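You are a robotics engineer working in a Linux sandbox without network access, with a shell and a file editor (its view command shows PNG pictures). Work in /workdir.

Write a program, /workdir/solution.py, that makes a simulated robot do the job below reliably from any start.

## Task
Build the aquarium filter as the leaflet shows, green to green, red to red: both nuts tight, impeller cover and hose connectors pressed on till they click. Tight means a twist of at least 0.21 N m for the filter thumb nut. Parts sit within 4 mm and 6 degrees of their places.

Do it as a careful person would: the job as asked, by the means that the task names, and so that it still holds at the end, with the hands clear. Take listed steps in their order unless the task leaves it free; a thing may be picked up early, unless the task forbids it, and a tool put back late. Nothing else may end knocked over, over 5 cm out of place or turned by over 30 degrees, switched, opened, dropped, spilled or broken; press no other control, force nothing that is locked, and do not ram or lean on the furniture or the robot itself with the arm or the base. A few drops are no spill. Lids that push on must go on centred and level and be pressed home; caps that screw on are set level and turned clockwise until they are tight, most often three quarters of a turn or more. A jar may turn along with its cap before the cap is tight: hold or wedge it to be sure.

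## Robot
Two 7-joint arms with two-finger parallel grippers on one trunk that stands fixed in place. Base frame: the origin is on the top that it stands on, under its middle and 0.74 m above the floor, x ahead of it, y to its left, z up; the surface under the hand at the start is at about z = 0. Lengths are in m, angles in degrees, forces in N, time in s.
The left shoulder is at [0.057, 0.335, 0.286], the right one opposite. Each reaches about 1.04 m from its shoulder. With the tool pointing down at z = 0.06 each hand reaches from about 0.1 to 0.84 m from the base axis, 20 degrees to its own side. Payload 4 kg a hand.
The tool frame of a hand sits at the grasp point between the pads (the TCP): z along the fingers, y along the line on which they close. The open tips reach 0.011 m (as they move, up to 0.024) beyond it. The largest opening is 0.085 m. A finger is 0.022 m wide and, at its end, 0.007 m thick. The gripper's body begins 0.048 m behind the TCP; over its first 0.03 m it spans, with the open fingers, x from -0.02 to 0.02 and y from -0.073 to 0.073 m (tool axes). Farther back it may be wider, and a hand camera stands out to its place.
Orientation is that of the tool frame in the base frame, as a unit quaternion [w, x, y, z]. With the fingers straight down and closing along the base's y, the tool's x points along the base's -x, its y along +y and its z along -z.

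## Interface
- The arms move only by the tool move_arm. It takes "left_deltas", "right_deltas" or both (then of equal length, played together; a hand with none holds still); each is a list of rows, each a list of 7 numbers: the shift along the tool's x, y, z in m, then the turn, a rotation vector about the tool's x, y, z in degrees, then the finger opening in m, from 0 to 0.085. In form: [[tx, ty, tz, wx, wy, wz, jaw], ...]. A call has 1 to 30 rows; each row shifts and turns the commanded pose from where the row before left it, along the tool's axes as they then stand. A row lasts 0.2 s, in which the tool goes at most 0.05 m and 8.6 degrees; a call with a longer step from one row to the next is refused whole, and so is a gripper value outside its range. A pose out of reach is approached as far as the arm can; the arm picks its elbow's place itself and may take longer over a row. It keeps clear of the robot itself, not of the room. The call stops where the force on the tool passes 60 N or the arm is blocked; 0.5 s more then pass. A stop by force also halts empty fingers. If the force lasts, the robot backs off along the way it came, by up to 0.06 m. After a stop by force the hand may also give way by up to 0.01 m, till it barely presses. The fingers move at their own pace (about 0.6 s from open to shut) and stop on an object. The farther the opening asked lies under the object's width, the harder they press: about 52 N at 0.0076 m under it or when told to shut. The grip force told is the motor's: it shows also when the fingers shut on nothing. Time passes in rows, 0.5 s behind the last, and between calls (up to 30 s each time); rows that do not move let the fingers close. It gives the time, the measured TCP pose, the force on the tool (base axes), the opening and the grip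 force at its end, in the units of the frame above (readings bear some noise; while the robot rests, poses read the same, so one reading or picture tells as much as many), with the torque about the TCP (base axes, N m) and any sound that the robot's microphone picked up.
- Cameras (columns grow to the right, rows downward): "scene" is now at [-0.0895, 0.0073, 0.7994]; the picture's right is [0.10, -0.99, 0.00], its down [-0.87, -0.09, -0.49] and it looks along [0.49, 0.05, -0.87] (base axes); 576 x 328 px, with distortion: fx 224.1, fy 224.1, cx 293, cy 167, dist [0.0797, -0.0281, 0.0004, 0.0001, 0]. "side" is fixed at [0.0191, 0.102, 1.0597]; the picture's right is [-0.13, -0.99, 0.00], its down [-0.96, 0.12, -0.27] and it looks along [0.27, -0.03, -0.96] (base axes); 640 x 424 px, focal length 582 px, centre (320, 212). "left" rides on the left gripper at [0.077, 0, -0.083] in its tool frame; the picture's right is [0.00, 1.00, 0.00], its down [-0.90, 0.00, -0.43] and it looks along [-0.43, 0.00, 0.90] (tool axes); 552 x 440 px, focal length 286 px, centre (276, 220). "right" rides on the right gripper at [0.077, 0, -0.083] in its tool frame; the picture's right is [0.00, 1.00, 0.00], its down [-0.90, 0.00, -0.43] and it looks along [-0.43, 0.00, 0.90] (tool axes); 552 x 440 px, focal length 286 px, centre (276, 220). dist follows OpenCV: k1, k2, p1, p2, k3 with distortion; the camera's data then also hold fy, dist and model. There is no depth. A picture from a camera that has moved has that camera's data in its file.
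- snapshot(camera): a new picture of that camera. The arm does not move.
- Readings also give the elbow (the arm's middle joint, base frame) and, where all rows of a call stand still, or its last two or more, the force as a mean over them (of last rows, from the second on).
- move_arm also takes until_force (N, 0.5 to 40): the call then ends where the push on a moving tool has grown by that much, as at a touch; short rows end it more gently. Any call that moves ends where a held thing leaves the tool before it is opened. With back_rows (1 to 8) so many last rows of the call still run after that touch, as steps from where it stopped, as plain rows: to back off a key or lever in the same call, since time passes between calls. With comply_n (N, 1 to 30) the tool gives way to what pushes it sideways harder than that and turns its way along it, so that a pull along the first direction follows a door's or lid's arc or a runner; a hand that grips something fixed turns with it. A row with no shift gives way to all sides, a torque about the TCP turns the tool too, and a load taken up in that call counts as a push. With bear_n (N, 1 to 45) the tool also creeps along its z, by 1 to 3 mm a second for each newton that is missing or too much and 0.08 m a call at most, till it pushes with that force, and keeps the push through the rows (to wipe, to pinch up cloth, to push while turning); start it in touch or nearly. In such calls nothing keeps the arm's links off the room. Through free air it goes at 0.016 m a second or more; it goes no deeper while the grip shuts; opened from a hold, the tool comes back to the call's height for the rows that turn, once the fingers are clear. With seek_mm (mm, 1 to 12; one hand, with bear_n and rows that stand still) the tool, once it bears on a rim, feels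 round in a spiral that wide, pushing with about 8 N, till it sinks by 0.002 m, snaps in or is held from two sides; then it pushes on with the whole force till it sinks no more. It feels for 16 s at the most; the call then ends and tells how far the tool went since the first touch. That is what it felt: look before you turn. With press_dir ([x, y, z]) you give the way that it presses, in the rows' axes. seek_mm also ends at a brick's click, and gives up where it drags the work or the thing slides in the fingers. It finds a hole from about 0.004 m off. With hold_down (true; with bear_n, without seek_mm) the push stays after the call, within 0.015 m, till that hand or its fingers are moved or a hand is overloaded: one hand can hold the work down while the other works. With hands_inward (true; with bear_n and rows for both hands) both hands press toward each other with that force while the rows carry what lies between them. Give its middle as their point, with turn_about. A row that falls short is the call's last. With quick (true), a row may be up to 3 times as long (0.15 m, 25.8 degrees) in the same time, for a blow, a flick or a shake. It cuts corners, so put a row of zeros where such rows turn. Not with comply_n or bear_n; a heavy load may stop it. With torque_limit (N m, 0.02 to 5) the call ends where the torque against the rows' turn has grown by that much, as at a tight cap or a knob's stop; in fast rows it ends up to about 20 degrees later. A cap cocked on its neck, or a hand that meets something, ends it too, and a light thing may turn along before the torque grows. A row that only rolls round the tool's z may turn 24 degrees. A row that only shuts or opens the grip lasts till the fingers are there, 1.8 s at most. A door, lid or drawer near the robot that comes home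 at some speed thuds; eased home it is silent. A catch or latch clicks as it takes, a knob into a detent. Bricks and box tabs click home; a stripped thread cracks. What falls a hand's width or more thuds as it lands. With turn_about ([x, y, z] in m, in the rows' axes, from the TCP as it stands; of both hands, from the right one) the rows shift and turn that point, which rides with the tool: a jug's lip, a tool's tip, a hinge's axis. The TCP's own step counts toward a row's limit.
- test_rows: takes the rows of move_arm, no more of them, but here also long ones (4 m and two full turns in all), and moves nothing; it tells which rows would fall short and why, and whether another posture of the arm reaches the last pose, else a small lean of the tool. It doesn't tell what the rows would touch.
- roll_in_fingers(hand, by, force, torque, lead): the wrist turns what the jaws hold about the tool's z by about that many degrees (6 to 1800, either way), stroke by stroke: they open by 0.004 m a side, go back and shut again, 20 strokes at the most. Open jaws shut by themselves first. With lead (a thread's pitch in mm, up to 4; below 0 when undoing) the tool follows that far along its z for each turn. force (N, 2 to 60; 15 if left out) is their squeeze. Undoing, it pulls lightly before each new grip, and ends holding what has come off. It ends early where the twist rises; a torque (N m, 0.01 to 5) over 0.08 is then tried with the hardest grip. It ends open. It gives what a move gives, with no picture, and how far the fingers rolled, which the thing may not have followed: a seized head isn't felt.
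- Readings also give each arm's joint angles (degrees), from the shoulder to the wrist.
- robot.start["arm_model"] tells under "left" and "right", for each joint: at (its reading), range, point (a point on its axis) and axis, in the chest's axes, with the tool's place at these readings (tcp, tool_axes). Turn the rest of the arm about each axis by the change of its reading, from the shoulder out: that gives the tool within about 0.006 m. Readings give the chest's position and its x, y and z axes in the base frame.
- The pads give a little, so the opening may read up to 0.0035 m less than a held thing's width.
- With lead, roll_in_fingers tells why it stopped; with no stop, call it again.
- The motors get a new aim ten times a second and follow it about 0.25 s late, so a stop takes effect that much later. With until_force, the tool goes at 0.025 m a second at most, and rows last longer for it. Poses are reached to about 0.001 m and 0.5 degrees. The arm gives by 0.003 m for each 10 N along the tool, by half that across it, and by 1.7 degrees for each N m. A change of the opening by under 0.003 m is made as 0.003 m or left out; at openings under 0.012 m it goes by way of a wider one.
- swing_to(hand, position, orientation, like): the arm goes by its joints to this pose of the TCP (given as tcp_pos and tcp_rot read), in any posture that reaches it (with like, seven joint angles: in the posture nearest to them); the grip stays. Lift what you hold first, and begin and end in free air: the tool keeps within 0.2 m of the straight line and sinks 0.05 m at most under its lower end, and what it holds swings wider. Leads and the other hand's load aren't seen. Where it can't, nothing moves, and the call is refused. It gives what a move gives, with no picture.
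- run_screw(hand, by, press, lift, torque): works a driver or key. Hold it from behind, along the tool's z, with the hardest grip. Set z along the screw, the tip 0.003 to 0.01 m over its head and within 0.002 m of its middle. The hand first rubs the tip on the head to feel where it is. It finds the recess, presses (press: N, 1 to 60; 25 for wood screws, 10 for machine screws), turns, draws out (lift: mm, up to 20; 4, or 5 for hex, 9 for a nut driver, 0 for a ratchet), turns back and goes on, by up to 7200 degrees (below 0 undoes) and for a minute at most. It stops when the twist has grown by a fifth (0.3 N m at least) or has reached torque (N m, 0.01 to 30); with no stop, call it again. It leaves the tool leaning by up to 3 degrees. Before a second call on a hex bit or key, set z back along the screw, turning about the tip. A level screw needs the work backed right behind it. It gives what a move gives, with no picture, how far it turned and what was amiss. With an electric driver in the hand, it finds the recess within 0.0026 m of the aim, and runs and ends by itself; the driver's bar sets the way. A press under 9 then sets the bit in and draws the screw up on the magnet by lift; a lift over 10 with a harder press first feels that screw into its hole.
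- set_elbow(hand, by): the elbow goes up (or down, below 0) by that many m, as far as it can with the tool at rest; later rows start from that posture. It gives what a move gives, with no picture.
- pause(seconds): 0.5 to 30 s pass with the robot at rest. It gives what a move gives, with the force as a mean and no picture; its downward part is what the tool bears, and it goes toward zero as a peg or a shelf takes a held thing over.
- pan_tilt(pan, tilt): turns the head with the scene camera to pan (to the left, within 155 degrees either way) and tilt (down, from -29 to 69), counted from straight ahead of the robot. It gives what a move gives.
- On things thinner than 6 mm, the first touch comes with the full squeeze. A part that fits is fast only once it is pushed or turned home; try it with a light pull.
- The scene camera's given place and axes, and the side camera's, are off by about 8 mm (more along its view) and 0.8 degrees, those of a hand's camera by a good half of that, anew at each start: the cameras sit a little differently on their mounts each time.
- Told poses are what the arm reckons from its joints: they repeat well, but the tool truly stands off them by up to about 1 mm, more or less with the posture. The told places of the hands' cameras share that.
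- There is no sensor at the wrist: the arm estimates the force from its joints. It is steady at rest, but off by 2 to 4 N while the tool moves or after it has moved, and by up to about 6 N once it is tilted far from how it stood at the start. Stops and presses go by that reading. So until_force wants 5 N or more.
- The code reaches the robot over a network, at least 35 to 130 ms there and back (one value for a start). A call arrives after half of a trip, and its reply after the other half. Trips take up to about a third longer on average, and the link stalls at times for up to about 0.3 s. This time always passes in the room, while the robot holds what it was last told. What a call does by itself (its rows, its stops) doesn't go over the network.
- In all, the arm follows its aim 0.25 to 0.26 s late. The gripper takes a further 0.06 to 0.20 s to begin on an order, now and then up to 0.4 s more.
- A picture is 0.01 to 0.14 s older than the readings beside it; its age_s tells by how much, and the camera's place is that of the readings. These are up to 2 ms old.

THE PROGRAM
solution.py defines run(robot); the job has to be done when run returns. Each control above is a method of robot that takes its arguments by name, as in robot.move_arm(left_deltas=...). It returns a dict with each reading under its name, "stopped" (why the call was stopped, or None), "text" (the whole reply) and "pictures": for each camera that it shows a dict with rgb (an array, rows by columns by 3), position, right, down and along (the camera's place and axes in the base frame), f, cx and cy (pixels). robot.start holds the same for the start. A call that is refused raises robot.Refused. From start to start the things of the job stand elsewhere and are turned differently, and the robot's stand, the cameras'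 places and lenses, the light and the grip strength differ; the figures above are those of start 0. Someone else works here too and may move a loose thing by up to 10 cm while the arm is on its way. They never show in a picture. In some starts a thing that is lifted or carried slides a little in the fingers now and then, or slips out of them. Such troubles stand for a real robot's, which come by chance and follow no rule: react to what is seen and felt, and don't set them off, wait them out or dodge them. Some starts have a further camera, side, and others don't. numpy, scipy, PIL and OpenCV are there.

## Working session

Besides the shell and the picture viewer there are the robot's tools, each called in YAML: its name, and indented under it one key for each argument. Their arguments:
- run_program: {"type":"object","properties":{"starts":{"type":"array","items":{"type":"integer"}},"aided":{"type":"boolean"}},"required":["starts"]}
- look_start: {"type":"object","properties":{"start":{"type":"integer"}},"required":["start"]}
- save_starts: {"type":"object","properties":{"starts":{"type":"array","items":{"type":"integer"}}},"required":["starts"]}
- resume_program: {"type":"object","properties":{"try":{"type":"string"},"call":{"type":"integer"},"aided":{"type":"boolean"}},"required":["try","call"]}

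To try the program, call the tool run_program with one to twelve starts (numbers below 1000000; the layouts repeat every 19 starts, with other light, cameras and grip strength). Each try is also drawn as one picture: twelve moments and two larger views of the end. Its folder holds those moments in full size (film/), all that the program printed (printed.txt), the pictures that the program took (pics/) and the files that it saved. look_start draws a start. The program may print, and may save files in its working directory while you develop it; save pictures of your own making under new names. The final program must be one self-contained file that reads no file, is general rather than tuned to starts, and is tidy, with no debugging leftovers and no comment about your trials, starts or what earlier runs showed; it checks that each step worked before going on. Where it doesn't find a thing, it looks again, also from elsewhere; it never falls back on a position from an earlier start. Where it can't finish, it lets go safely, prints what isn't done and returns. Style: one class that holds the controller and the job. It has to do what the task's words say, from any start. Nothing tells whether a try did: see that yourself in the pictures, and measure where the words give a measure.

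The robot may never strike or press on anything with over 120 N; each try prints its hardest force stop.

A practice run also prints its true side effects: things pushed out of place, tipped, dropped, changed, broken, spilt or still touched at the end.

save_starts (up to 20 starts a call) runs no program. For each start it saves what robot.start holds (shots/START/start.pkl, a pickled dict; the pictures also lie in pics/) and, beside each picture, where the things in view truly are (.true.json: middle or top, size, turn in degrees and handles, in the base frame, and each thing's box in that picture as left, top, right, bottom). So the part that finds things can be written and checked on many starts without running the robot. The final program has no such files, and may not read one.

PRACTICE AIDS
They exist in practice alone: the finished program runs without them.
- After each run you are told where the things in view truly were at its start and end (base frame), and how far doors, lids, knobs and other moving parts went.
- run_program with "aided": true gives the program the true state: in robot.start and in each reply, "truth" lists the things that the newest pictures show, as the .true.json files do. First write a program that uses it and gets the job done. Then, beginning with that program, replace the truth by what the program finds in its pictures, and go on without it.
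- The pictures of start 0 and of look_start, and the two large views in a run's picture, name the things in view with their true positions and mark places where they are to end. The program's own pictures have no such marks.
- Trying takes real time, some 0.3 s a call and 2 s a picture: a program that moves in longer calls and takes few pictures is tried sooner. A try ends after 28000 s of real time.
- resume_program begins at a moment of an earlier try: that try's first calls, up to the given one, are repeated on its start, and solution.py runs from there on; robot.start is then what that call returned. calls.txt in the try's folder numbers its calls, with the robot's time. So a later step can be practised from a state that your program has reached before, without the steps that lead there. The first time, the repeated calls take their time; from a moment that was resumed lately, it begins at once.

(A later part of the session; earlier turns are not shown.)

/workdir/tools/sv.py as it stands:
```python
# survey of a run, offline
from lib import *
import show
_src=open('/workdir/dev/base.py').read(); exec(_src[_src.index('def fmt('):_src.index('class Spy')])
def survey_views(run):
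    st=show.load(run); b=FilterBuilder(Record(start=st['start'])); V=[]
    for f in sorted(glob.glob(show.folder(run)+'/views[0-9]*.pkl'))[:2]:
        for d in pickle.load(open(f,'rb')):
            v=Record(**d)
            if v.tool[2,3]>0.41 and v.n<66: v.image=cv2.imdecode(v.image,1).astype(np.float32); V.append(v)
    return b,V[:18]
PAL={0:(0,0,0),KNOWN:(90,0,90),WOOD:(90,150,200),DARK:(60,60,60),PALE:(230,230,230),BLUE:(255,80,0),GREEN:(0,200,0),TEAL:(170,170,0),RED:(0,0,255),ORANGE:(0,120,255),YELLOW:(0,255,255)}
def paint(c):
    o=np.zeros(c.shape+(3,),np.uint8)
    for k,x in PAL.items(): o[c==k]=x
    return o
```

```bash
cd /workdir && cat src/f_parts.py src/b_models.py
```

```text
# ---------------------------------------------------------------- the parts and their places

def grips(width, tip, squeeze, leans, yaws=(0,), fits=True, base=LEVEL):
    """Ways to hold a part, each with the tool's pose in the part's frame.

    The fingers close on the width, by squeeze more than that, and reach down to the height tip over the base (all in
    mm). They lean about the line on which they close. With a grip that fits, the part can go into the filter.
    """
    made = []
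    for yaw, lean in itertools.product(yaws, sorted({sign * lean for lean in leans for sign in (1, -1)})):
        corner = BITE * abs(math.cos(math.radians(lean))) + 11 * MM * abs(math.sin(math.radians(lean)))
        pinch = base @ turn(Z, yaw) @ pose(z=tip * MM + corner) @ turn(Y, lean)
        made.append(Record(frame=pinch @ pose(z=fingertip(width * MM) - BITE) @ DOWN, width=width * MM,
                           squeeze=squeeze * MM, lean=abs(lean), fits=fits, rough=False))
    return made


def rough_grips(part):
    """Grips from all round on a part however it lies. It may shift in them, so they only serve to move it."""
    made = []
    for yaw in range(0, 180, 15):
        points = carry(turn(Z, -yaw) @ part.frame, part.sort.skin)
        low, high = points.min(0), points.max(0)
        base = inverse(part.frame) @ turn(Z, yaw) @ pose(*(low + high)[:2] / 2, max(low[2], high[2] - 0.03))
        width = round((high - low)[1] / MM)
        if width * MM < OPEN - 0.008:
            made += grips(width, 3, width, (0, 15, 30, 45, 60), (0, 180), False, base)
    return [Record(**{**vars(grip), 'rough': True}) for grip in made]


def overturned(middle):
    return pose(z=2 * middle[2]) @ turn(Y, 180)


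def kind(form, colours, marks=(), tilts=(LEVEL,), yaws=(0,), holds=(), entry=0):
    """A sort of part: how it looks, how it can lie, and how it is held.

    Marks are colours with the shapes that show them. Turned by the yaws it looks the same, and a plain box does so
    upside down too. Entry is how far (mm) over its seat it first meets the filter.
    """
    rim = np.concatenate([outline(solid, 0.002)[:, 0] for solid in form.solids])
    middle, upright = (rim.min(0) + rim.max(0)) / 2, [turn(Z, yaw) for yaw in yaws]
    twins = upright + [twin @ overturned(middle) for twin in upright if len(form.solids) == 1]
    rests = [pose(*-carry(tilt, middle)[:2], -carry(tilt, rim)[:, 2].min()) @ tilt for tilt in tilts]
    return Record(form=form, skin=skin(form), middle=middle, size=np.linalg.norm((rim - middle), axis=1).max(),
                  colours=colours, marks=[(shown, skin(mark)) for shown, mark in ((colours, form), *marks)], rests=rests,
                  upright=upright, twins=twins, round=len(yaws) > 6, grips=holds, entry=entry * MM)


def with_part(sort, part, seat):
    """The filter's kind once a part sits in it."""
    added = [Record(**{**vars(solid), 'frame': seat @ solid.frame}) for solid in part.form.solids]
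    return kind(shape(*sort.form.solids, *added, step=3), sort.colours)


def medium(form, colours, thickness, squeeze):
    return kind(form, colours, tilts=(LEVEL, turn(Y, 90), turn(X, 90)), yaws=(0, 180), entry=90,
                holds=grips(78.7, 70, squeeze, (0, 15, 30, 45)) + grips(78.7, 60, squeeze, (60, 90), fits=False)
                + grips(thickness, 65, min(squeeze, 10), (0, 30, 45, 60, 90), [90], False))


def lid_grips():
    """The lid would hide the case from a camera that leans over it, so such grips only serve to move it."""
    holds = grips(43, 38, 7, (0, 15, 30, 45), (90, 270))
    for grip in holds:
        grip.fits = grip.frame[2, 0] < 0.01
    return holds


def connector(colours, mark):
    by_barbs, by_socket = grips(15, 26, 6, [0]), grips(23.6, 1.5, 4, (20, 40, 50, 60, 80, 100, 120), fits=False)
    by_ends = grips(48, -6, 4, (0, 15), (90, 270), False, pose(z=24 * MM) @ turn(Y, 90))
    return kind(CONNECTOR, colours, [(mark, CONNECTOR)], (LEVEL, turn(Y, 101)), ALL_ROUND, by_barbs + by_socket + by_ends, 11)


ALL_ROUND = range(0, 360, 30)
TUMBLING = (20, 35, 45, 55, 75, 90, 105, 120, 135)
KINDS = {
    'case': kind(CASE, PALE | DARK | ORANGE | BLUE | RED | GREEN,
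                 holds=[grip for y in (-43, 43) for grip in grips(4, 52, 4, (0, 20), (0, 180), False, pose(-25 * MM, y * MM))]),
    'lid': kind(LID, DARK | RED | GREEN, [(RED, shape(drum((36, 38), 16, 58))), (GREEN, shape(drum((36, 38), 16, -58)))],
                (LEVEL, turn(X, 90), turn(X, -90)), holds=lid_grips(), entry=50),
    'carbon cartridge': medium(CARBON, ORANGE, 30.4, 3),
    'blue foam': medium(FOAM, BLUE, 38.8, 20),
    'black foam': medium(FOAM, DARK, 38.8, 20),
    'stand': kind(STAND, TEAL | PALE | DARK, [(TEAL, shape(block((5, 65), 48, (0, 5))))]),
    'grid': kind(GRID, PALE | DARK, tilts=[turn(Y, 90)], yaws=(0, 180), holds=grips(80, 70, 3, (0, 15, 30, 45)), entry=64),
    'cover': kind(COVER, PALE, tilts=[turn(Y, tilt) for tilt in (0, 90, 138, 180)], yaws=ALL_ROUND, entry=15,
                  holds=grips(16, 21.5, 6, [0]) + grips(44, 1.5, 4, TUMBLING, fits=False)),
    'nut': kind(NUT, PALE, tilts=[turn(Y, tilt) for tilt in (0, 90, 180)], yaws=ALL_ROUND, entry=14,
                holds=grips(27, 4, 4, [0]) + grips(27, 1.5, 4, TUMBLING, fits=False)),
    'impeller': kind(IMPELLER, YELLOW | DARK, [(YELLOW, shape(drum((28, 43), 12)))],
                     [turn(Y, tilt) for tilt in (0, 76, 180)], range(0, 360, 60),
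                     grips(26, 36, 2.5, [0]) + grips(28, 20, 5, TUMBLING, fits=False)
                     + grips(14, 1.5, 4, (75, 90, 105), fits=False), entry=36),
    'red connector': connector(RED | ORANGE, RED),
    'green connector': connector(GREEN, GREEN),
}
STAND_SLOTS = (pose(-5 * MM, 0, 5 * MM), pose(-50 * MM, 0, 5 * MM))
LEAFLET = [('impeller', 71, 32.5), ('cover', 71, 60.5), ('grid', 1.4, 6), ('grid', -52.3, 6), ('carbon cartridge', 24, 6),
           ('blue foam', -25.4, 6), ('black foam', -77.7, 6), ('lid', 0, 70), ('nut', 110, 106), ('nut', -110, 106),
           ('red connector', 58, 106.7), ('green connector', -58, 106.7)]


def near_by(sort, frame, views, shift):
    """Fits a standing part that should be within the shift of a pose, but may have been pushed farther."""
    close = match(sort, frame, views, play(sort, frame, shift, 0.0006))
    starts = [pose(*0.012 * np.array(step)) @ frame for step in itertools.product((-1, 0, 1), repeat=2)]
    rough = max((match(sort, start, views, play(sort, start, 0.005), 24) for start in starts), key=lambda found: found.worth)
    far = match(sort, rough.frame, views, play(sort, rough.frame, 0.001, 0.0006))
    return far if far.worth > close.worth + 0.05 and far.count > 0.8 * close.count else close


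def in_fingers(load, views, slides, swivels):
    """Fits a held part, starting from slides along the fingers and swivels between them; small changes are preferred."""
    sort, tool = load.part.sort, views[0].tool
    if sort.form is FOAM:
        half = np.where(np.abs(load.hold[1, :3]) > 0.7, views[0].gap / 2, FOAM.halves[0]) / MM
        sort = Record(**{**vars(sort), 'form': shape(block(*half, pose(*sort.middle)), step=3)})
    pinch, fits = pose(z=fingertip(load.grip.width) - BITE), []
    before = inverse(pinch) @ load.hold
    for slide, swivel in itertools.product(slides, swivels):
        start = pose(z=slide) @ turn(Y, swivel) @ before
        freedom = np.diag([0.002, 0.0002, 0.002, *np.radians([0.3, 2.5, 0.5])]) @ adjoint(inverse(start)).T
        found = fit(sort.form, tool @ pinch @ start, views, freedom, 14)
        shift, turned = gap_between(tool @ pinch, found.frame @ inverse(before))
        found.fill = fill(sort, found.frame, views)
        found.worth = found.score + (found.fill - halo(sort, found.frame, views)) / 3 - 3 * shift - turned / 250
        fits.append(found)
    return max(fits, key=lambda found: found.worth)


def in_seat(sort, seat, views):
    """Fits a part at all heights at which it can stick over its seat; the seat itself is preferred."""
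    fits = []
    for height in np.arange(0, sort.entry + 0.008, 0.005):
        start = raised(seat, height)
        fits.append(match(sort, start, views, play(sort, start, 0.0004 if sort.round else 0.001, 0.0012), 8))
        fits[-1].worth -= 0.1 * (fits[-1].frame[2, 3] > seat[2, 3] + 0.003)
    return best_of(fits)


def raised(frame, height):
    return pose(z=height) @ frame


def at_height(frame, height):
    return raised(frame, height - frame[2, 3])


def beads(points, radius):
    """Balls (x, y, z, radius) strung closely along a line through the points."""
    string = np.concatenate([np.linspace(a, b, 2 + int(np.linalg.norm(np.subtract(b, a)) / 0.02))
                             for a, b in itertools.pairwise(points)])
    return np.c_[string, np.full(len(string), radius)]


def balls_on(part):
    return np.pad(carry(part.frame, part.sort.skin), ((0, 0), (0, 1)))


def apart(part, other):
    return cdist(balls_on(part), balls_on(other)).min()


def mast(pan):
    """Balls that fill the mast: its foot, the plate on that, and the leaning pole, which turn with the head."""
    plate, pole = carry(turn(Z, pan), [[(-0.11, 0, 0.1), (0.055, 0, 0.1)], [(0, 0, 0.1), (-0.12, 0, 0.8)]])
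    return np.r_[beads([0 * Z, 0.04 * Z], 0.058), beads([0.05 * Z, 0.08 * Z], 0.04), beads(plate, 0.028), beads(pole, 0.025)]


def clearance(form, frames, balls):
    """How far the shape keeps from the balls, at each of its poses."""
    if not len(frames):
        return np.zeros(0)
    swept = np.concatenate([carry(frame, form.corners) for frame in frames])
    for axis in (1, 0, 2):
        balls = balls[abs(balls[:, axis] - np.clip(balls[:, axis], swept[:, axis].min(), swept[:, axis].max())) < balls[:, 3] + 0.04]
    low, high, gaps = form.corners.min(0), form.corners.max(0), []
    for frame in frames:
        local = carry(inverse(frame), balls[:, :3])
        near = (np.maximum(low - local, local - high).max(1) - balls[:, 3]) < 0.04
        gaps.append((distance(form, local[near]) - balls[near, 3]).min(initial=0.04))
    return np.array(gaps)


def map_cells(points):
    """Rows and columns of the table's map under the points."""
    cells = np.clip((points[..., :2] - MAP_CORNER) / CELL, 0, np.subtract(MAP_SIZE, 1)).astype(int)
    return cells[..., 1], cells[..., 0]


def relief(balls, berth):
    """Map of how high the balls reach within a berth round each cell."""
    tops = np.zeros(MAP_SIZE[::-1], np.float32)
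    np.maximum.at(tops, map_cells(balls), balls[:, 2] + balls[:, 3])
    return cv2.dilate(tops, cv2.getStructuringElement(cv2.MORPH_ELLIPSE, (2 * round(berth / CELL) + 1,) * 2))


def arc(start, goal, bulge, yaw):
    """Poses at height zero on a bulging way from one pose to another, turning by the yaw about the vertical."""
    way = (goal - start)[:2, 3]
    aside = bulge * np.array([-way[1], way[0]]) / (np.linalg.norm(way) + 1e-9)
    facing = pose(rotation=start[:3, :3])
    tipping = twist_of(inverse(turn(Z, yaw) @ facing) @ pose(rotation=goal[:3, :3]))
    count = int(np.clip(max((np.linalg.norm(way) + abs(bulge)) / 0.022, gap_between(start, goal)[1] / 7, abs(yaw) / 7), 2, 26))
    return [pose(*start[:2, 3] + share * way + 4 * share * (1 - share) * aside) @ turn(Z, share * yaw) @ facing
            @ nudge(share * tipping) for share in np.linspace(0, 1, count + 1)]


def lowest(form, frame):
    return carry(frame, form.corners)[:, 2].min()


def repeats(visits, hand, goal):
    """How many of the visits brought this hand to much the same pose."""
    return sum(other == hand and np.less(gap_between(goal, earlier), (0.03, 25)).all() for other, earlier in visits)


def points_down(tool):
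    """Whether a tool pose reaches down steeply enough, with its fingers closing along a level line."""
    return tool[2, 2] < -0.42 and abs(tool[2, 1]) < 0.25


EDGE_CONTRAST = 8.0
VIEW_SLACK = 0.5
ELBOW_SWINGS = np.tile(np.arange(-60, 61, 10), 2)
LEVEL = np.eye(4)
DOWN = pose(rotation=np.diag([-1.0, 1.0, -1.0]))
HANDS = ('left', 'right')
OTHER = {'left': 'right', 'right': 'left'}
PARKING = {'left': pose(0.15, 0.72, 0.42) @ turn(Z, -105) @ DOWN, 'right': pose(0.15, -0.72, 0.42) @ turn(Z, 105) @ DOWN}
OPEN = 0.085
BITE = 0.008
MOUNT = pose(0.077, 0, -0.083) @ turn(Y, -25.48) @ turn(Z, 90)
MOUNT_DOUBT = np.diag([0.003, 0.003, 0.007, *np.radians([0.4] * 3)])
ARM_RADIUS, SHOULDER_RADIUS = 0.058, 0.07
TRAVEL_HEIGHT = 0.2
SURVEY_HEIGHT = 0.42
SURVEY = [(0.25, 0.65, 180), (0.35, 0.7, -90), (0.3, 0.45, 0), (0.3, 0.38, 180), (0.55, 0.45, 180), (0.55, 0.12, 180),
          (0.25, 0.12, 180), (0.35, 0, 90), (0.25, 0.12, 0)]
GIVE = 0.0003
RIM = 0.07
SNAP_ON = ('cover', 'red connector', 'green connector')
PITCH = 2
THREAD = 1700
TIGHT = 0.3
AWKWARD = 12
TRIES = 9
KNOWN, WOOD, DARK, PALE, RED, ORANGE, YELLOW, GREEN, TEAL, BLUE = 2 ** np.arange(10)
WOOD_COLOUR = np.array([205, 160, 95], np.float32)
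CELL = 0.004
MAP_CORNER, MAP_SIZE = np.array([-0.16, -0.96]), (240, 480)


def fingertip(gap):
    """How far the fingertips reach beyond the TCP at an opening."""
    return math.sqrt(0.0575 ** 2 - (gap / 2 - 0.0057) ** 2) - 0.033


CASE = shape(block((-119, -100), 45, (0, 70)), block((100, 119), 45, (0, 70)),
             block(100, (-45, -41), (0, 70)), block(100, (41, 45), (0, 70)), block(100, 41, (0, 6), drawn=False),
             block((41, 100), 41, (6, 60)), drum((60, 68), 19.5, 71), ring(68, 16.5, 71),
             drum((70, 120), 3, -110), drum((70, 120), 3, 110),
             *[block((x - 1.5, x + 1.5), y, (6, 68)) for x in (-56.4, -48.2, -2.7, 5.5) for y in ((-41, -37.3), (37.3, 41))], step=3)
LID = shape(block(119, 45, (0, 36)), block(21.5, 6, (36, 55.5)), *[s for x in (-58, 58) for s in
            (drum((36, 47.5), 7.1, x), ring(36.7, 17.4, x), ring(47.5, 4.4, x))], ring(36, 4.1, -110), ring(36, 4.1, 110), step=3)
FOAM = shape(block(18.9, 38.9, (0.3, 89.3)), step=3)
CARBON = shape(block(15.2, 39.3, (0, 90)), step=3)
GRID = shape(block(2, 40, (0, 90)), step=3)
STAND = shape(block(65, 48, (0, 5)), drum((5, 22), 10.4, 45), ring(22, 8, 45),
              *[block((x - 1.5, x + 1.5), 35, (5, 26), drawn=False) for x in (-54.5, -45.5, -9.5, -0.5)], step=3)
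COVER = shape(drum((0, 20.5), 22), drum((20.5, 33), 8), ring(33, 5.3), ring(0, 19.8))
NUT = shape(drum((0, 4), 8), drum((4, 17), 13.75), ring(0, 3.5), ring(17, 3.5), step=1.5)
IMPELLER = shape(drum((0, 28), 7), drum((28, 30), 14.5), drum((30, 43), 4.9),
                 *[block(14.3, 1, (30, 43), turn(Z, a)) for a in (0, 60, 120)], step=1.5)
CONNECTOR = shape(drum((0, 22), 11.8), drum((22, 24.5), (11.8, 9), drawn=False), ring(0, 7.7), drum((24.5, 42), 6.7, drawn=False),
                  drum((42, 48), (7.6, 6.3), drawn=False), drum((29, 42), 7.6), ring(48, 6.3), ring(48, 4.7), step=1.5)


PADS = lines(*[((x0, side * y0, z0), (x1, side * y1, z1)) for side in (-1, 1) for x0, y0, z0, x1, y1, z1 in (
    (-11, 43.05, -25, -11, 43.05, 4), (-5, 43.05, 10.9, 5, 43.05, 10.9), (11, 44.3, -25, 11, 44.3, 5),
    (11, 49.55, -25, 11, 49.55, -5), (11, 45, -26.9, 11, 49, -26.9))])


@functools.lru_cache
def gripper(gap, whole=False):
    """The fingers and their linkage at an opening; whole, also the camera and the wrist."""
    tip, side = fingertip(gap) / MM, gap / 2 / MM
    boxes = [(11, (side, side + 7), (tip - 38, tip)), (8, (side + 7, side + 11), (tip - 40, tip - 9)),
             (19, (side + 2, side + 17), (tip - 60, tip - 39)), (14, (side, side + 30), (tip - 60, tip - 46))]
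    solids = [block(x, sorted(way * np.array(y)), z, drawn=False) for x, y, z in boxes for way in (-1, 1)]
    solids += [block(20, 73 - share * (42.5 - side), (-100, tip - depth), drawn=False)
               for depth, share in ((58, 0.68), (70, 0.48), (82, 0.3))]
    solids += [block(32, 42, (-140, -64), drawn=False)]
    if whole:
        solids += [block((30, 97), 18, (-108, -66), drawn=False), block((30, 84), 47, (-168, -125), drawn=False),
                   block(40, 42, (-140, -76), drawn=False), drum((-350, -120), 49, drawn=False)]
    return shape(*solids)
```

```bash
cd /workdir && cat src/g_builder.py
```

```text
# ---------------------------------------------------------------- the robot and its job

class FilterBuilder:
    """Drives the two arms and builds the filter. A setback raises RuntimeError, and the step is tried again."""

    def __init__(self, robot):
        self.robot, self.reading = robot, robot.start
        self.chains = {hand: arm_chain(robot.start['arm_model'][hand], robot.start['chest position']) for hand in HANDS}
        self.aims = {hand: self.tool(hand) for hand in HANDS}
        self.jaw = {hand: OPEN for hand in HANDS}
        self.cameras = {}
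        self.hand, self.load = 'right', None
        self.parts = [Record(name=name, sort=sort, frame=None, lost=True, vague=False, fast=False, rolled=0)
                      for name, sort in KINDS.items() for _ in range(2 if name in ('grid', 'nut') else 1)]
        self.filter, self.slid, self.setback = self.parts[0], False, None
        self.clutter = np.zeros((0, 4))
        self.spots = np.zeros((0, 2))
        self.arms = {hand: np.r_[self.pedestals(), self.parked_arm(OTHER[hand])] for hand in HANDS}
        self.tried, self.barred, self.shunned, self.searches = [], [], [], 0

    # ------------------------------------------------------------ controller

    @staticmethod
    def expect(condition, trouble):
        if not condition:
            raise RuntimeError(trouble)

    def call(self, control, **arguments):
        self.reading = getattr(self.robot, control)(**arguments)
        if self.load and self.load.part.name in SNAP_ON:
            self.load.part.fast |= any(word in str(self.reading.get('heard')) for word in ('snap', 'click'))
        return self.reading['stopped']

    def tool(self, hand=None):
        hand = hand or self.hand
        w, x, y, z = self.reading[hand + '_tcp_rot']
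        return pose(*self.reading[hand + '_tcp_pos'], Rotation.from_quat([x, y, z, w]).as_matrix())

    def joints(self, hand):
        return np.array(self.reading[hand + '_joint angles'])

    def felt(self, name):
        return self.reading[f'{self.hand}_{name}']

    @property
    def aim(self):
        """The commanded pose of the working hand, which the rows of its next call start from."""
        return self.aims[self.hand]

    @property
    def held(self):
        """The load, if it is in the working hand."""
        return self.load if self.load and self.load.hand == self.hand else None

    def follow(self, goal):
        shift, turned = gap_between(goal, self.tool())
        self.aims[self.hand] = goal if shift < 0.0025 and turned < 1.2 else self.tool()

    def glide(self, goal, pace=0.035, via=(), **options):
        """Moves the tool straight to the goal, by the pace (m) a row at most; tells why it stopped short, if it did."""
        start, rows = self.aim, []
        for here, there in itertools.pairwise([start, *via, goal]):
            shift, turned = gap_between(here, there)
            rows += rows_between(here, there, max(1, math.ceil(max(shift / pace, turned / 7.5) - 1e-6)), self.jaw[self.hand])
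        for first in range(0, len(rows), 30):
            stopped = self.call('move_arm', **{self.hand + '_deltas': rows[first:first + 30]}, **options)
            if 'left the tool' in str(stopped) and self.grasps() and not via:
                self.aims[self.hand] = self.tool()
                return self.glide(goal, pace, **options)
            if stopped:
                twist, got = twist_of(inverse(start) @ goal), (inverse(start) @ self.tool())[:3, 3]
                goal = start @ nudge(twist * (got @ twist[:3]) / (twist[:3] @ twist[:3] + 1e-12))
                break
        self.follow(goal)
        return stopped

    def can_pass(self, poses):
        """Whether the arm can lead the tool through the poses from where it is."""
        rows = [rows_between(here, there, 1, self.jaw[self.hand])[0] for here, there in itertools.pairwise([self.aim, *poses])]
        return 'short' not in self.robot.test_rows(**{self.hand + '_deltas': rows})['text']

    def arrive(self, goal):
        """Checks that the hand got to the goal. Where it falls short, it does not go again."""
        if gap_between(goal, self.tool())[0] > 0.004:
            self.barred += self.tried[-1:]
            raise RuntimeError('the hand fell short')

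    def move(self, goal, pace=0.035):
        """Moves all the way, and downward with care. After a press the arm's aim lies under the tool, hence the second go."""
        guard = {'until_force': 12} if goal[2, 3] < self.aim[2, 3] - 0.005 else {}
        for _ in range(2):
            stopped = self.glide(goal, pace, **guard)
            self.expect(not stopped, stopped)
            if gap_between(goal, self.tool())[0] < 0.004:
                break
        self.arrive(goal)

    def feel(self, goal, pace, force):
        """Moves till the push has grown by the force; tells whether it met something."""
        stopped = self.glide(goal, pace, until_force=force)
        self.expect('left the tool' not in str(stopped), stopped)
        if not stopped:
            self.arrive(goal)
        return bool(stopped)

    def bear(self, force, shift=(0, 0), **options):
        """Pushes straight down with a force for a while, after a level shift."""
        jaw = self.jaw[self.hand]
        rows = rows_between(self.aim, pose(*shift) @ self.aim, 1, jaw) + rows_between(LEVEL, LEVEL, 4, jaw)
        self.call('move_arm', **{self.hand + '_deltas': rows}, bear_n=force, press_dir=(-Z @ self.aim[:3, :3]).tolist(),
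                  **options)
        self.aims[self.hand] = self.tool()

    def ease(self):
        """Takes back a push that the arm still keeps up."""
        for _ in range(3):
            if self.felt('wrist_force')[2] > 5:
                self.glide(raised(self.aim, self.felt('wrist_force')[2] * GIVE))

    def set_jaw(self, gap):
        self.jaw[self.hand] = float(np.clip(gap, 0, OPEN))
        self.glide(self.aim)

    def grasps(self):
        return self.felt('finger_force') > 1.5 and self.felt('finger_gap') > 0.002

    def swing(self, joints, splits):
        """Swings to a posture, halving a refused way so many times at most; tells whether the arm got there."""
        goal = forward(self.chains[self.hand], joints)[0]
        x, y, z, w = Rotation.from_matrix(goal[:3, :3]).as_quat().tolist()
        try:
            stopped = self.call('swing_to', hand=self.hand, position=goal[:3, 3].tolist(), orientation=[w, x, y, z],
                                like=joints.tolist())
        except self.robot.Refused:
            halfway = (self.joints(self.hand) + joints) / 2
            return splits > 0 and self.swing(halfway, splits - 1) and self.swing(joints, splits - 1)
        self.follow(goal)
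        self.expect(not stopped, stopped)
        return True

    # ------------------------------------------------------------ keeping clear

    def mast(self):
        return mast(self.reading['head pan, tilt'][0])

    def pedestals(self):
        return np.concatenate([beads([chain.points[0] * (1, 1, 0), chain.points[1]], ARM_RADIUS) for chain in self.chains.values()])

    def parked_arm(self, hand):
        joints, room = postures(self.chains[hand], [PARKING[hand]])
        tool, places = forward(self.chains[hand], joints[0, room[0].argmax()])
        return np.r_[beads([*places[1::2], tool[:3, 3]], ARM_RADIUS), [[*places[1], SHOULDER_RADIUS]]]

    def body(self, hand):
        """Balls that fill the robot's frame and the other arm where it is parked."""
        return np.r_[self.mast(), self.arms[hand]]

    def standing(self, but=None):
        """The parts whose places are known, save the one in the hand."""
        return [part for part in self.parts if not part.lost and part is not but and not (self.load and part is self.load.part)]

    def things(self, but=None):
        """Balls that stand for all that is on the table; the filter counts even while it is out of sight."""
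        parts = self.standing(but)
        if self.filter.lost and self.filter.frame is not None:
            parts.append(self.filter)
        return np.concatenate([self.clutter, *map(balls_on, parts)])

    def stances(self, hand, goals, rise):
        """For each goal and posture, the joint angles so far over it and how awkward it is to go down from there."""
        joints, room = postures(self.chains[hand], [raised(goal, height) for goal in goals for height in (0, rise)])
        links = forward(self.chains[hand], joints)[1][..., 3:6:2, :]
        forearm = np.linspace(links[..., 0, :], links[..., 1, :], 5)
        body = self.body(hand)
        body = body[np.linalg.norm(body[:, :2] - self.chains[hand].points[0, :2], axis=1) > 0.02]
        spare = (cdist(forearm.reshape(-1, 3), body[:, :3]) - body[:, 3]).min(1).reshape(forearm.shape[:-1]).min(0)
        cost = (np.where(room > 3, np.maximum(25 - room, 0) / 10, np.inf) + np.abs(ELBOW_SWINGS) / 60
                + np.abs(joints[..., [0, 2, 6]]).sum(-1) / 400 + np.maximum(0.11 - spare, 0) * 60)
        return joints[1::2], cost.reshape(len(goals), 2, -1).max(1)

    def easiest(self, hand, goals, gap, but=None, rise=0.17):
        """Cost and number of the tool pose that is easiest to go down to with this opening."""
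        numbers = [k for k, goal in enumerate(goals) if points_down(goal) and not repeats(self.barred, hand, goal)]
        best = (np.inf, None)
        if numbers:
            costs = self.stances(hand, [goals[k] for k in numbers], rise)[1].min(1)
            costs += [4 * repeats(self.tried, hand, goals[k]) ** 2 for k in numbers]
            whole, balls = gripper(gap, True), np.r_[self.things(but), self.body(hand)]
            for cost, k in sorted(zip(costs, numbers)):
                if cost + 1 < best[0] and lowest(whole, goals[k]) > 0:
                    room = clearance(whole, [raised(goals[k], share * rise) for share in (0, 0.12, 0.3, 0.6, 1)], balls).min()
                    if room > 0.0007:
                        best = min(best, (cost + 0.02 / min(room, 0.02), k))
        return best

    def travel(self, hand, goal):
        """Gets the other arm out of the way and brings the hand straight over the goal."""
        self.park(OTHER[hand])
        self.hand = hand
        self.tried.append((hand, goal))
        self.cross(goal)

    def park(self, hand):
        if gap_between(self.tool(hand), PARKING[hand])[0] > 0.02:
            self.hand = hand
            self.cross(PARKING[hand])

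    def swept(self):
        """The shapes that move with the working hand, each with its pose on the tool."""
        load = [(self.load.part.sort.form, self.load.hold)] if self.held else []
        return [(gripper(self.jaw[self.hand], True), LEVEL), *load]

    def keeps_off_robot(self, path):
        """Whether hand and load keep clear of the robot on a way, or at least as clear as at its ends."""
        rooms = (clearance(form, path @ hold, self.body(self.hand)) for form, hold in self.swept())
        return all(room.min() > min(0.02, room[0], room[-1]) - MM for room in rooms)

    def passes(self, joints):
        """Whether a swing to a posture keeps hand and load off the table, all that stands on it, and the robot."""
        path, balls = forward(self.chains[self.hand], np.linspace(self.joints(self.hand), joints, 30))[0], self.things()
        return all(min(lowest(form, frame) for frame in path @ hold) > 0.07
                   and clearance(form, path @ hold, balls[balls[:, 2] > 0.04]).min() > 0.03
                   for form, hold in self.swept()) and self.keeps_off_robot(path)

    def vault(self, goal, splits=0):
        """Rises and swings over the goal, in the easiest posture that a clear way leads to; tells whether one did."""
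        for height in TRAVEL_HEIGHT + np.arange(5) * 0.04:
            if self.aim[2, 3] < height - 0.002:
                stopped = self.glide(at_height(self.aim, height))
                self.expect(not stopped, stopped)
            (ends,), (cost,) = self.stances(self.hand, [goal], max(0, height - goal[2, 3]))
            cost = cost + np.abs(ends - self.joints(self.hand)).sum(1) / 600
            for k in np.argsort(cost)[:min(4, np.isfinite(cost).sum())]:
                if self.passes(ends[k]) and self.swing(ends[k], splits):
                    return True
        return False

    def routes(self, goal):
        """Ways to a pose straight over the goal that follow the heights of what stands below, the lowest and shortest first.

        Loose parts get a wide berth, as someone may have moved them since they were seen.
        """
        loose = [balls_on(part) for part in self.standing(self.filter) if part.sort.grips]
        tops = np.maximum(relief(self.things(), 0.028), relief(np.concatenate([np.zeros((0, 4)), *loose]), 0.1))
        tops += 0.02 if self.held and self.held.sure else 0.08
        points = np.concatenate([carry(hold, np.r_[form.corners, skin(form, 0.015)]) for form, hold in self.swept()])
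        least = (heading(goal[:3, 1]) - heading(self.aim[:3, 1]) + 180) % 360 - 180
        yaws, routes = [yaw for yaw in (least - 360, least, least + 360) if abs(yaw) < 330], []
        for yaw, bulge in itertools.product(yaws, (0, 0.08, -0.08, 0.2, -0.2, 0.35, -0.35)):
            flat = arc(self.aim, goal, bulge, yaw)
            if min(frame[0, 3] for frame in flat) < min(0.15, self.aim[0, 3], goal[0, 3]) - 0.02:
                continue
            swept = np.array([carry(frame, points) for frame in flat])
            heights = ndimage.maximum_filter1d((tops[map_cells(swept)] - swept[..., 2]).max(1), 3)
            heights[-1] = max(heights[-1], goal[2, 3])
            for floor in (0, TRAVEL_HEIGHT):
                route = np.array([raised(frame, max(height, floor)) for frame, height in zip(flat, heights)])
                places = np.array([self.aim, *route, goal])[:, :3, 3]
                steps = np.linalg.norm(np.diff(places, axis=0), axis=1)
                routes.append((steps @ (0.05 + (places[1:, 2] + places[:-1, 2]) / 2) + abs(yaw) / 1e4, route))
        return [route for _, route in sorted(routes, key=lambda pair: pair[0])]

    def convey(self, goal):
        """Glides over the goal by the best route that keeps off the robot and that the arm can go; tells whether one did."""
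        for route in self.routes(goal):
            if self.keeps_off_robot(route) and self.can_pass([*route, goal]):
                stopped = self.glide(route[-1], 0.025, list(route[:-1]))
                self.expect(not stopped, stopped)
                return gap_between(route[-1], self.tool())[0] < 0.01
        return False

    def reaches(self, goal):
        """Takes the hand over the goal if one move can. A load is kept low."""
        first, second = (self.convey, self.vault) if self.held else (self.vault, self.convey)
        return first(goal) or second(goal) or self.vault(goal, 2)

    def cross(self, goal):
        """Brings the hand straight over the goal, by way of the open room ahead of where it starts and ends if need be."""
        def ahead(frame):
            return pose(0.35 - frame[0, 3]) @ at_height(frame, max(frame[2, 3], TRAVEL_HEIGHT))

        arrived = (self.reaches(goal) or self.convey(ahead(self.aim)) and self.reaches(goal)
                   or self.reaches(ahead(goal)) and self.reaches(goal))
        self.expect(arrived, f'the {self.hand} hand finds no way')
```

```bash
cd /workdir && ls runs | tail -20; ls runs/022_start96; cat tools/det2.py; cat dev/base.py dev/trace.py
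```

```text
018_start86
018_start87
018_start89
018_start98
019_start98
020_start89
021_start103
021_start106
021_start108
021_start95
021_start97
021_start99
022_start100
022_start101
022_start102
022_start104
022_start118
022_start125
022_start127
022_start96
calls.txt
film
film.png
log.txt
pics
printed.txt
solution.py
state.pkl
views0006.pkl
views0037.pkl
views0071.pkl
views0115.pkl
views0163.pkl
views0224.pkl
views0267.pkl
views0301.pkl
views0495.pkl
views0537.pkl
# survey detection scores on all recorded surveys: true part's score, and the best wrong one
from sv import *
import time, re
def load_any(key):
    if key.startswith('010'):
        d=pickle.load(open(glob.glob(f'/workdir/runs/{key}/survey.pkl')[-1],'rb')); b=FilterBuilder(Record(start=d['start'])); V=[]
        for e in d['views']:
            v=Record(**e); v.image=cv2.imdecode(v.image,1).astype(np.float32)
            v.body=np.concatenate([b.mast(),b.pedestals()]+[beads(forward(b.chains[h],v.joints[h])[1][1:6],0.05) for h in HANDS]); V.append(v)
        return b,V
    return survey_views(key)

_src=open('/workdir/dev/base.py').read(); exec(_src[_src.index('TRUE = {'):_src.index('class Spy')])
def truths(V):
    T=[]
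    for v in V:
        for t in v.truth or []:
            if t['name'] in TRUE and not any(u['name']==t['name'] and np.linalg.norm(np.subtract(u['centre'],t['centre']))<0.01 for u in T): T.append(t)
    return T
if __name__=='__main__':
  for key in sys.argv[1:]:
    b,V=load_any(key); b.tour=lambda hand,goals:[v for v in V if v.hand==hand]; out=[]; _hunt=core.hunt
    def spy(sort,views,*a):
        f=_hunt(sort,views,*a); out.append((sort,f)); return f
    core.hunt=spy; t0=time.process_time(); b.survey(); core.hunt=_hunt; T=truths(V); txt=''
    for p,(s,f) in zip(b.parts,out):
        if not f: txt+=' %s:LOST'%p.name[:5]; continue
        c=carry(f.frame,s.middle if p.name not in('case','stand') else [0,0,0.06 if p.name=='case' else 0.013]); e=min([np.linalg.norm(c-t['centre'])/MM for t in T if TRUE[t['name']]==p.name],default=-1)
        txt+=' %s %.2f/%.0f%s'%(p.name[:3],f.score,e,'!!!' if e>5 else '')
    print(key[4:],txt,'%.0fs'%(time.process_time()-t0),flush=True)
import pickle, time, traceback, os
np.set_printoptions(suppress=True, linewidth=200, precision=2)
LOGF = open('log.txt', 'w', buffering=1)
def log(*a): print(*a, file=LOGF)
def fmt(T): return '[%.1f %.1f %.1f yaw %.1f tilt %.1f]' % (*(T[:3, 3] / MM), heading(T[:3, 0]), angle(T[:3, 2], Z))
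def fmtw(T):
    t = twist_of(T); return '(%.2f %.2f %.2f | %.2f %.2f %.2f)' % (*(t[:3] / MM), *np.degrees(t[3:]))
TRUE = {'filter case': 'case', 'drip stand': 'stand', 'filter impeller': 'impeller', 'impeller cover': 'cover', 'filter grid': 'grid',
        'carbon cartridge': 'carbon cartridge', 'blue filter foam': 'blue foam', 'black filter foam': 'black foam', 'filter lid': 'lid',
        'filter thumb nut': 'nut', 'red hose connector': 'red connector', 'green hose connector': 'green connector'}
def true_frame(t):
    return pose(*t['centre']) @ turn(Z, t['yaw']) @ turn(Y, t['tilt'] if 'grid' not in t['name'] else 0) @ pose(z=-t['size'][2] / 2)
class Spy:
    def __init__(s, robot):
        s.robot, s.start, s.Refused, s.n, s.truth, s.hand = robot, robot.start, robot.Refused, 0, {}, 'right'
    def watch(s, o):
        T = o.get('truth') or []
        for t in T:
            old = s.seen.setdefault(t['name'], []); c = np.array(t['centre'])
            if any(np.linalg.norm(c - q) < 0.004 for q in old): continue
            held = s.dev and s.dev.load and TRUE.get(t['name']) == s.dev.load.part.name
            if len(old) >= (2 if t['name'] in ('filter grid', 'filter thumb nut') else 1) and not held: log('   TRUTH #%d' % s.n, t['name'], 'now', t['centre'], t['yaw'], t['tilt'], 'was', old[-1].tolist())
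            if not held: old.append(c)
    dev = None; seen = {}
    def __getattr__(s, name):
        def f(**k):
            s.n += 1
            h = s.hand = k.get('hand') or ('left' if 'left_deltas' in k else 'right' if 'right_deltas' in k else s.hand)
            a = {x: y for x, y in k.items() if 'deltas' not in x and x not in ('orientation', 'like', 'hand')}
            if 'position' in a: a['position'] = np.round(a['position'], 3).tolist()
            if name == 'move_arm':
                r = np.array(k[h + '_deltas']); a['rows'] = len(r); a['sum'] = np.round(r.sum(0)[:6] * [1e3, 1e3, 1e3, 1, 1, 1], 1).tolist(); a['jaw'] = round(float(r[-1, 6]) * 1e3, 1)
            try: o = getattr(s.robot, name)(**k)
            except s.robot.Refused as e:
                log('   #%d' % s.n, name, h, a, 'REFUSED', e); raise
            if name == 'test_rows':
                log('   #%d test' % s.n, h[0], len(k[h + '_deltas']), o['text'][:160].replace('\n', ' ')); return o
            s.watch(o)
            if name == 'snapshot': s.truth = o.get('truth'); log('   #%d snap' % s.n, k['camera'])
            elif h + '_tcp_pos' in o:
                extra = [l for l in o['text'].split('\n') if l.strip() and not l.startswith(('left_', 'right_', 'time', 'chest', 'head pan')) and 'joints allow' not in l and not l.startswith('truth')]
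                log('   #%d t%.0f' % (s.n, o['time']), name, h[0], a, '->', (np.array(o[h + '_tcp_pos']) * 1e3).round(1).tolist(), 'F', o[h + '_wrist_force'], 'M', o[h + '_torque'],
                    'gap %.1f %.0fN' % (o[h + '_finger_gap'] * 1e3, o[h + '_finger_force']), 'STOP' if o['stopped'] else '', ' | '.join(extra).replace('; the commanded pose now lies on the row\'s line, as far along as the tool got', '')[:500],
                    {x: y for x, y in o.items() if not x.startswith(('left', 'right', 'time', 'chest', 'head', 'text', 'stopped', 'pictures', 'truth'))} or '')
            return o
        return f
_match = match
def match(sort, frame, views, freedom, reach=12):
    f = _match(sort, frame, views, freedom, reach); f.start = frame; MATCHES.append(f); del MATCHES[:-40]; return f
MATCHES = []
_in_fingers = in_fingers
def in_fingers(*a):
    f = _in_fingers(*a); MATCHES.append(f); return f
_near_by = near_by
def near_by(sort, frame, *a):
    f = _near_by(sort, frame, *a); f.start = frame; NEAR.append(f); return f
NEAR = []
def tell(f): return 'score %.2f fill %.2f n %d %s' % (f.score, f.fill, f.count, fmtw(inverse(f.start) @ f.frame))
class Dev(FilterBuilder):
    views = []; setbacks = []
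    def snap(self):
        v = super().snap(); v.n = self.robot.n; v.truth = self.robot.truth; v.notes = []; self.views.append(v)
        if len(self.views) > 30: self.flush(10)
        return v
    def flush(self, count):
        out = []
        for v in self.views[:count]:
            d = {k: x for k, x in vars(v).items() if k not in ('hiders', 'colours')}; d['image'] = cv2.imencode('.png', v.image.astype(np.uint8))[1]; out.append(d)
        del self.views[:count]
        if out: pickle.dump(out, open('views%04d.pkl' % out[0]['n'], 'wb'))
    def calibrate(self, views):
        c = super().calibrate(views); log('calib %.2f' % c.score, fmtw(inverse(MOUNT) @ c.true), c.balance); return c
    def take_stock(self, views, *a):
        t = time.process_time(); before = {id(p): p.lost for p in self.parts}; super().take_stock(views, *a)
        log('stock %.0fs' % (time.process_time() - t), *['%s %s;' % (p.name, 'LOST' if p.lost else fmt(p.frame)) for p in self.parts if p.lost or before[id(p)]])
        for v in views: v.notes += [(p.sort.form, p.frame) for p in self.standing()]
    def err(self, name, sort, frame, view):
        c = carry(frame, sort.middle); T = [t for t in view.truth or [] if TRUE.get(t['name']) == name]
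        if not T: return 'ERR ?'
        t = min(T, key=lambda t: np.linalg.norm(c - t['centre'])); e = (c - t['centre']) / MM
        if name == 'case': e = (carry(frame, [0, 0, 0.06]) - t['centre']) / MM
        return 'ERR %.1f %.1f %.1f tilt %.0f/%.0f%s' % (*e, angle(frame[:3, 2], Z), t['tilt'], ' BAD' if np.abs(e).max() > 3 else '')
    def track(self, part, view, *a):
        NEAR.clear()
        try: super().track(part, view, *a)
        finally:
            f = NEAR[0]
            log('track', part.name, tell(f), fmt(f.frame), self.err(part.name, part.sort, f.frame, view), 'flip %.2f' % (NEAR[1].worth - f.worth) if len(NEAR) > 1 else ''); view.notes.append((part.sort.form, f.frame))
    def convey(self, goal):
        t = time.process_time(); ok = super().convey(goal); log('convey', ok, 'cpu %.1f' % (time.process_time() - t)); return ok
    def vault(self, goal, *a):
        ok = super().vault(goal, *a)
        if self.held or not ok: log('vault', ok, 'LOADED' if self.held else '')
        return ok
    def check_load(self, view):
        L = self.load; hold = L.hold; MATCHES.clear(); view.load = (L.part.name, L.hold, L.grip, L.score); view.others = [(p.name, p.frame) for p in self.parts if not p.lost and p is not L.part]
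        try: super().check_load(view)
        finally:
            if MATCHES:
                f = MATCHES[-1]; view.notes.append((L.part.sort.form, f.frame)); view.held = f.frame
                log('load', L.part.name, 'score %.2f fill %.2f n %d tries %d' % (f.score, f.fill, f.count, len(MATCHES)), 'change', fmtw(inverse(view.tool) @ f.frame @ inverse(hold)), self.err(L.part.name, L.part.sort, f.frame, view))
    def confirm(self, part, seat, leeway):
        try: super().confirm(part, seat, leeway)
        finally:
            v = self.views[-1]; off = self.standing_in(part, seat)[0]
            log('confirm', part.name, 'lost' if part.lost else '', 'off', (off / MM).round(1), 'leeway', leeway, 'tilt %.1f' % angle(part.frame[:3, 2], Z), self.err(part.name, part.sort, part.frame, v)); v.notes.append((part.sort.form, part.frame))
    def stopover(self, ways, seat):
        t = time.process_time()
        try: return super().stopover(ways, seat)
        finally:
            if time.process_time() - t > 15 and not os.path.exists('plan.pkl'):
                pickle.dump(({k: v for k, v in self.robot.start.items() if k != 'pictures'}, [(p.name, p.sort, p.frame, p.lost) for p in self.parts], self.clutter, self.spots, seat, ways[0].part.name), open('plan.pkl', 'wb'))
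    def height_over(self, seat):
        if getattr(self, 'hn', 0) != self.robot.n: log('   at', fmtw(inverse(self.filter.frame @ seat) @ self.tool() @ self.load.hold))
        self.hn = self.robot.n; return super().height_over(seat)
    def grasp(self, way):
        log('pick', way.part.name, way.hand, 'lean', way.grip.lean, 'rough' if way.grip.rough else 'fits' if way.grip.fits else 'w%.0f' % (way.grip.width / MM), 'cost %.1f' % way.cost, 'cpu %.0f' % time.process_time()); super().grasp(way)
    def set_down(self, frame): log('set down', fmt(frame)); super().set_down(frame)
    def persist(self, step, *a, **k): self.step = a[0].name if a else step.__name__; log('=====', self.step, '#%d' % self.robot.n); return super().persist(step, *a, **k)
    def __setattr__(self, k, v):
        if k == 'setback' and v: self.note(v)
        super().__setattr__(k, v)
    def note(self, trouble): log('SETBACK #%d' % self.robot.n, trouble); self.setbacks.append('%s #%d: %s' % (self.step, self.robot.n, str(trouble)[:50]))
    def dump(self):
        self.flush(99)
        pickle.dump(dict(start={k: v for k, v in self.robot.start.items() if k != 'pictures'}, parts=[(p.name, p.frame, p.lost) for p in self.parts], clutter=self.clutter, spots=self.spots, cameras=self.cameras), open('state.pkl', 'wb'))
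def run(robot):
    d = Dev(Spy(robot)); d.robot.dev = d
    try: d.build()
    except Exception: log(traceback.format_exc()); print(traceback.format_exc()[-500:])
    log('END', d.setbacks); print(len(d.setbacks), 'setbacks'); d.dump()
```

```bash
cd /workdir && head -c 5000 runs/022_start96/printed.txt; OMP_NUM_THREADS=1 python3 tools/det2.py 022_start96
```

```text
Stopped: no hand can take the grid. Not fitted: grid, carbon cartridge, blue foam, black foam, lid, nut, nut, red connector, green connector.
11 setbacks
start96  cas 0.71/1 lid 0.72/1 car 0.71/1 blu 0.73/1 bla 0.77/2 sta 0.67/2 gri 0.74/5 grid:LOST cov 0.82/2 nut 0.75/2 nut 0.73/1 imp 0.71/2 red 0.70/3 gre 0.68/3 35s
```

```bash
cd /workdir && cat tools/show.py | head -40; grep -n "snap" runs/022_start96/log.txt | head -20; python3 tools/show.py 022_start96 3 1 -- 2>&1 | tail -3
```

```text
from lib import *
def folder(run): return sorted(glob.glob(f'/workdir/runs/{run}*'))[-1]
def load(run): return pickle.load(open(folder(run)+'/state.pkl','rb'))
def views(run):
    V=[]
    for f in sorted(glob.glob(folder(run)+'/views[0-9]*.pkl')):
        for d in pickle.load(open(f,'rb')):
            v=Record(**d); v.image=cv2.imdecode(v.image,1).astype(np.float32); v.hiders=[(gripper(v.gap),v.tool)]; V.append(v)
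    return V
def overlay(v,scale=1.7,crop=None,notes=None):
    items=v.notes if notes is None else notes
    im=np.clip(v.image[...,::-1],0,255)/255.; im=(255*im**(1/1.3)).astype(np.uint8)
    x0,y0,x1,y1=crop or (0,0,552,440)
    im=cv2.warpAffine(im,np.array([[scale,0,-x0*scale],[0,scale,-y0*scale]],float),(int((x1-x0)*scale),int((y1-y0)*scale)),flags=cv2.INTER_CUBIC)
    for k,(form,frame) in enumerate(items):
        p=probe(form,frame,Record(**{**vars(v),'hiders':v.hiders+[o for j,o in enumerate(items) if j!=k and o[0] is not form]}),2)
        if p is None: continue
        for q,w in zip(p.pixels,(p.weight*(np.abs(p.offset)<0.8)).max(1)): cv2.circle(im,tuple(np.rint((q-[x0,y0])*scale*16).astype(int)),14,(0,255,0) if w>0.4 else (255,0,255),-1,cv2.LINE_AA,4)
    return im
if __name__=='__main__':
    ims=[];labels=[]; run=sys.argv[1]; V=views(run); sc=float(sys.argv[3]); crop=eval(os.environ.get('CROP','None'))
    for a in sys.argv[4:]:
        if 'start' in a: run=a; V=views(run); continue
        n=int(a); v=min(V,key=lambda v:abs(v.n-abs(n))); ims.append(overlay(v,sc,crop,[] if n<0 else None)); labels.append(f'{run[4:]} #{v.n}')
    montage(ims,int(sys.argv[2]),'/workdir/view/a.png',1,labels)
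7:   #6 snap right
10:   #9 snap right
13:   #12 snap right
16:   #15 snap right
19:   #18 snap right
22:   #21 snap right
25:   #24 snap right
28:   #27 snap right
31:   #30 snap right
36:   #34 snap left
39:   #37 snap left
42:   #40 snap left
45:   #43 snap left
48:   #46 snap left
51:   #49 snap left
54:   #52 snap left
57:   #55 snap left
60:   #58 snap left
69:   #62 snap left
73:   #65 snap left
  File "/workdir/tools/show.py", line 24, in <module>
    n=int(a); v=min(V,key=lambda v:abs(v.n-abs(n))); ims.append(overlay(v,sc,crop,[] if n<0 else None)); labels.append(f'{run[4:]} #{v.n}')
ValueError: invalid literal for int() with base 10: '--'
```

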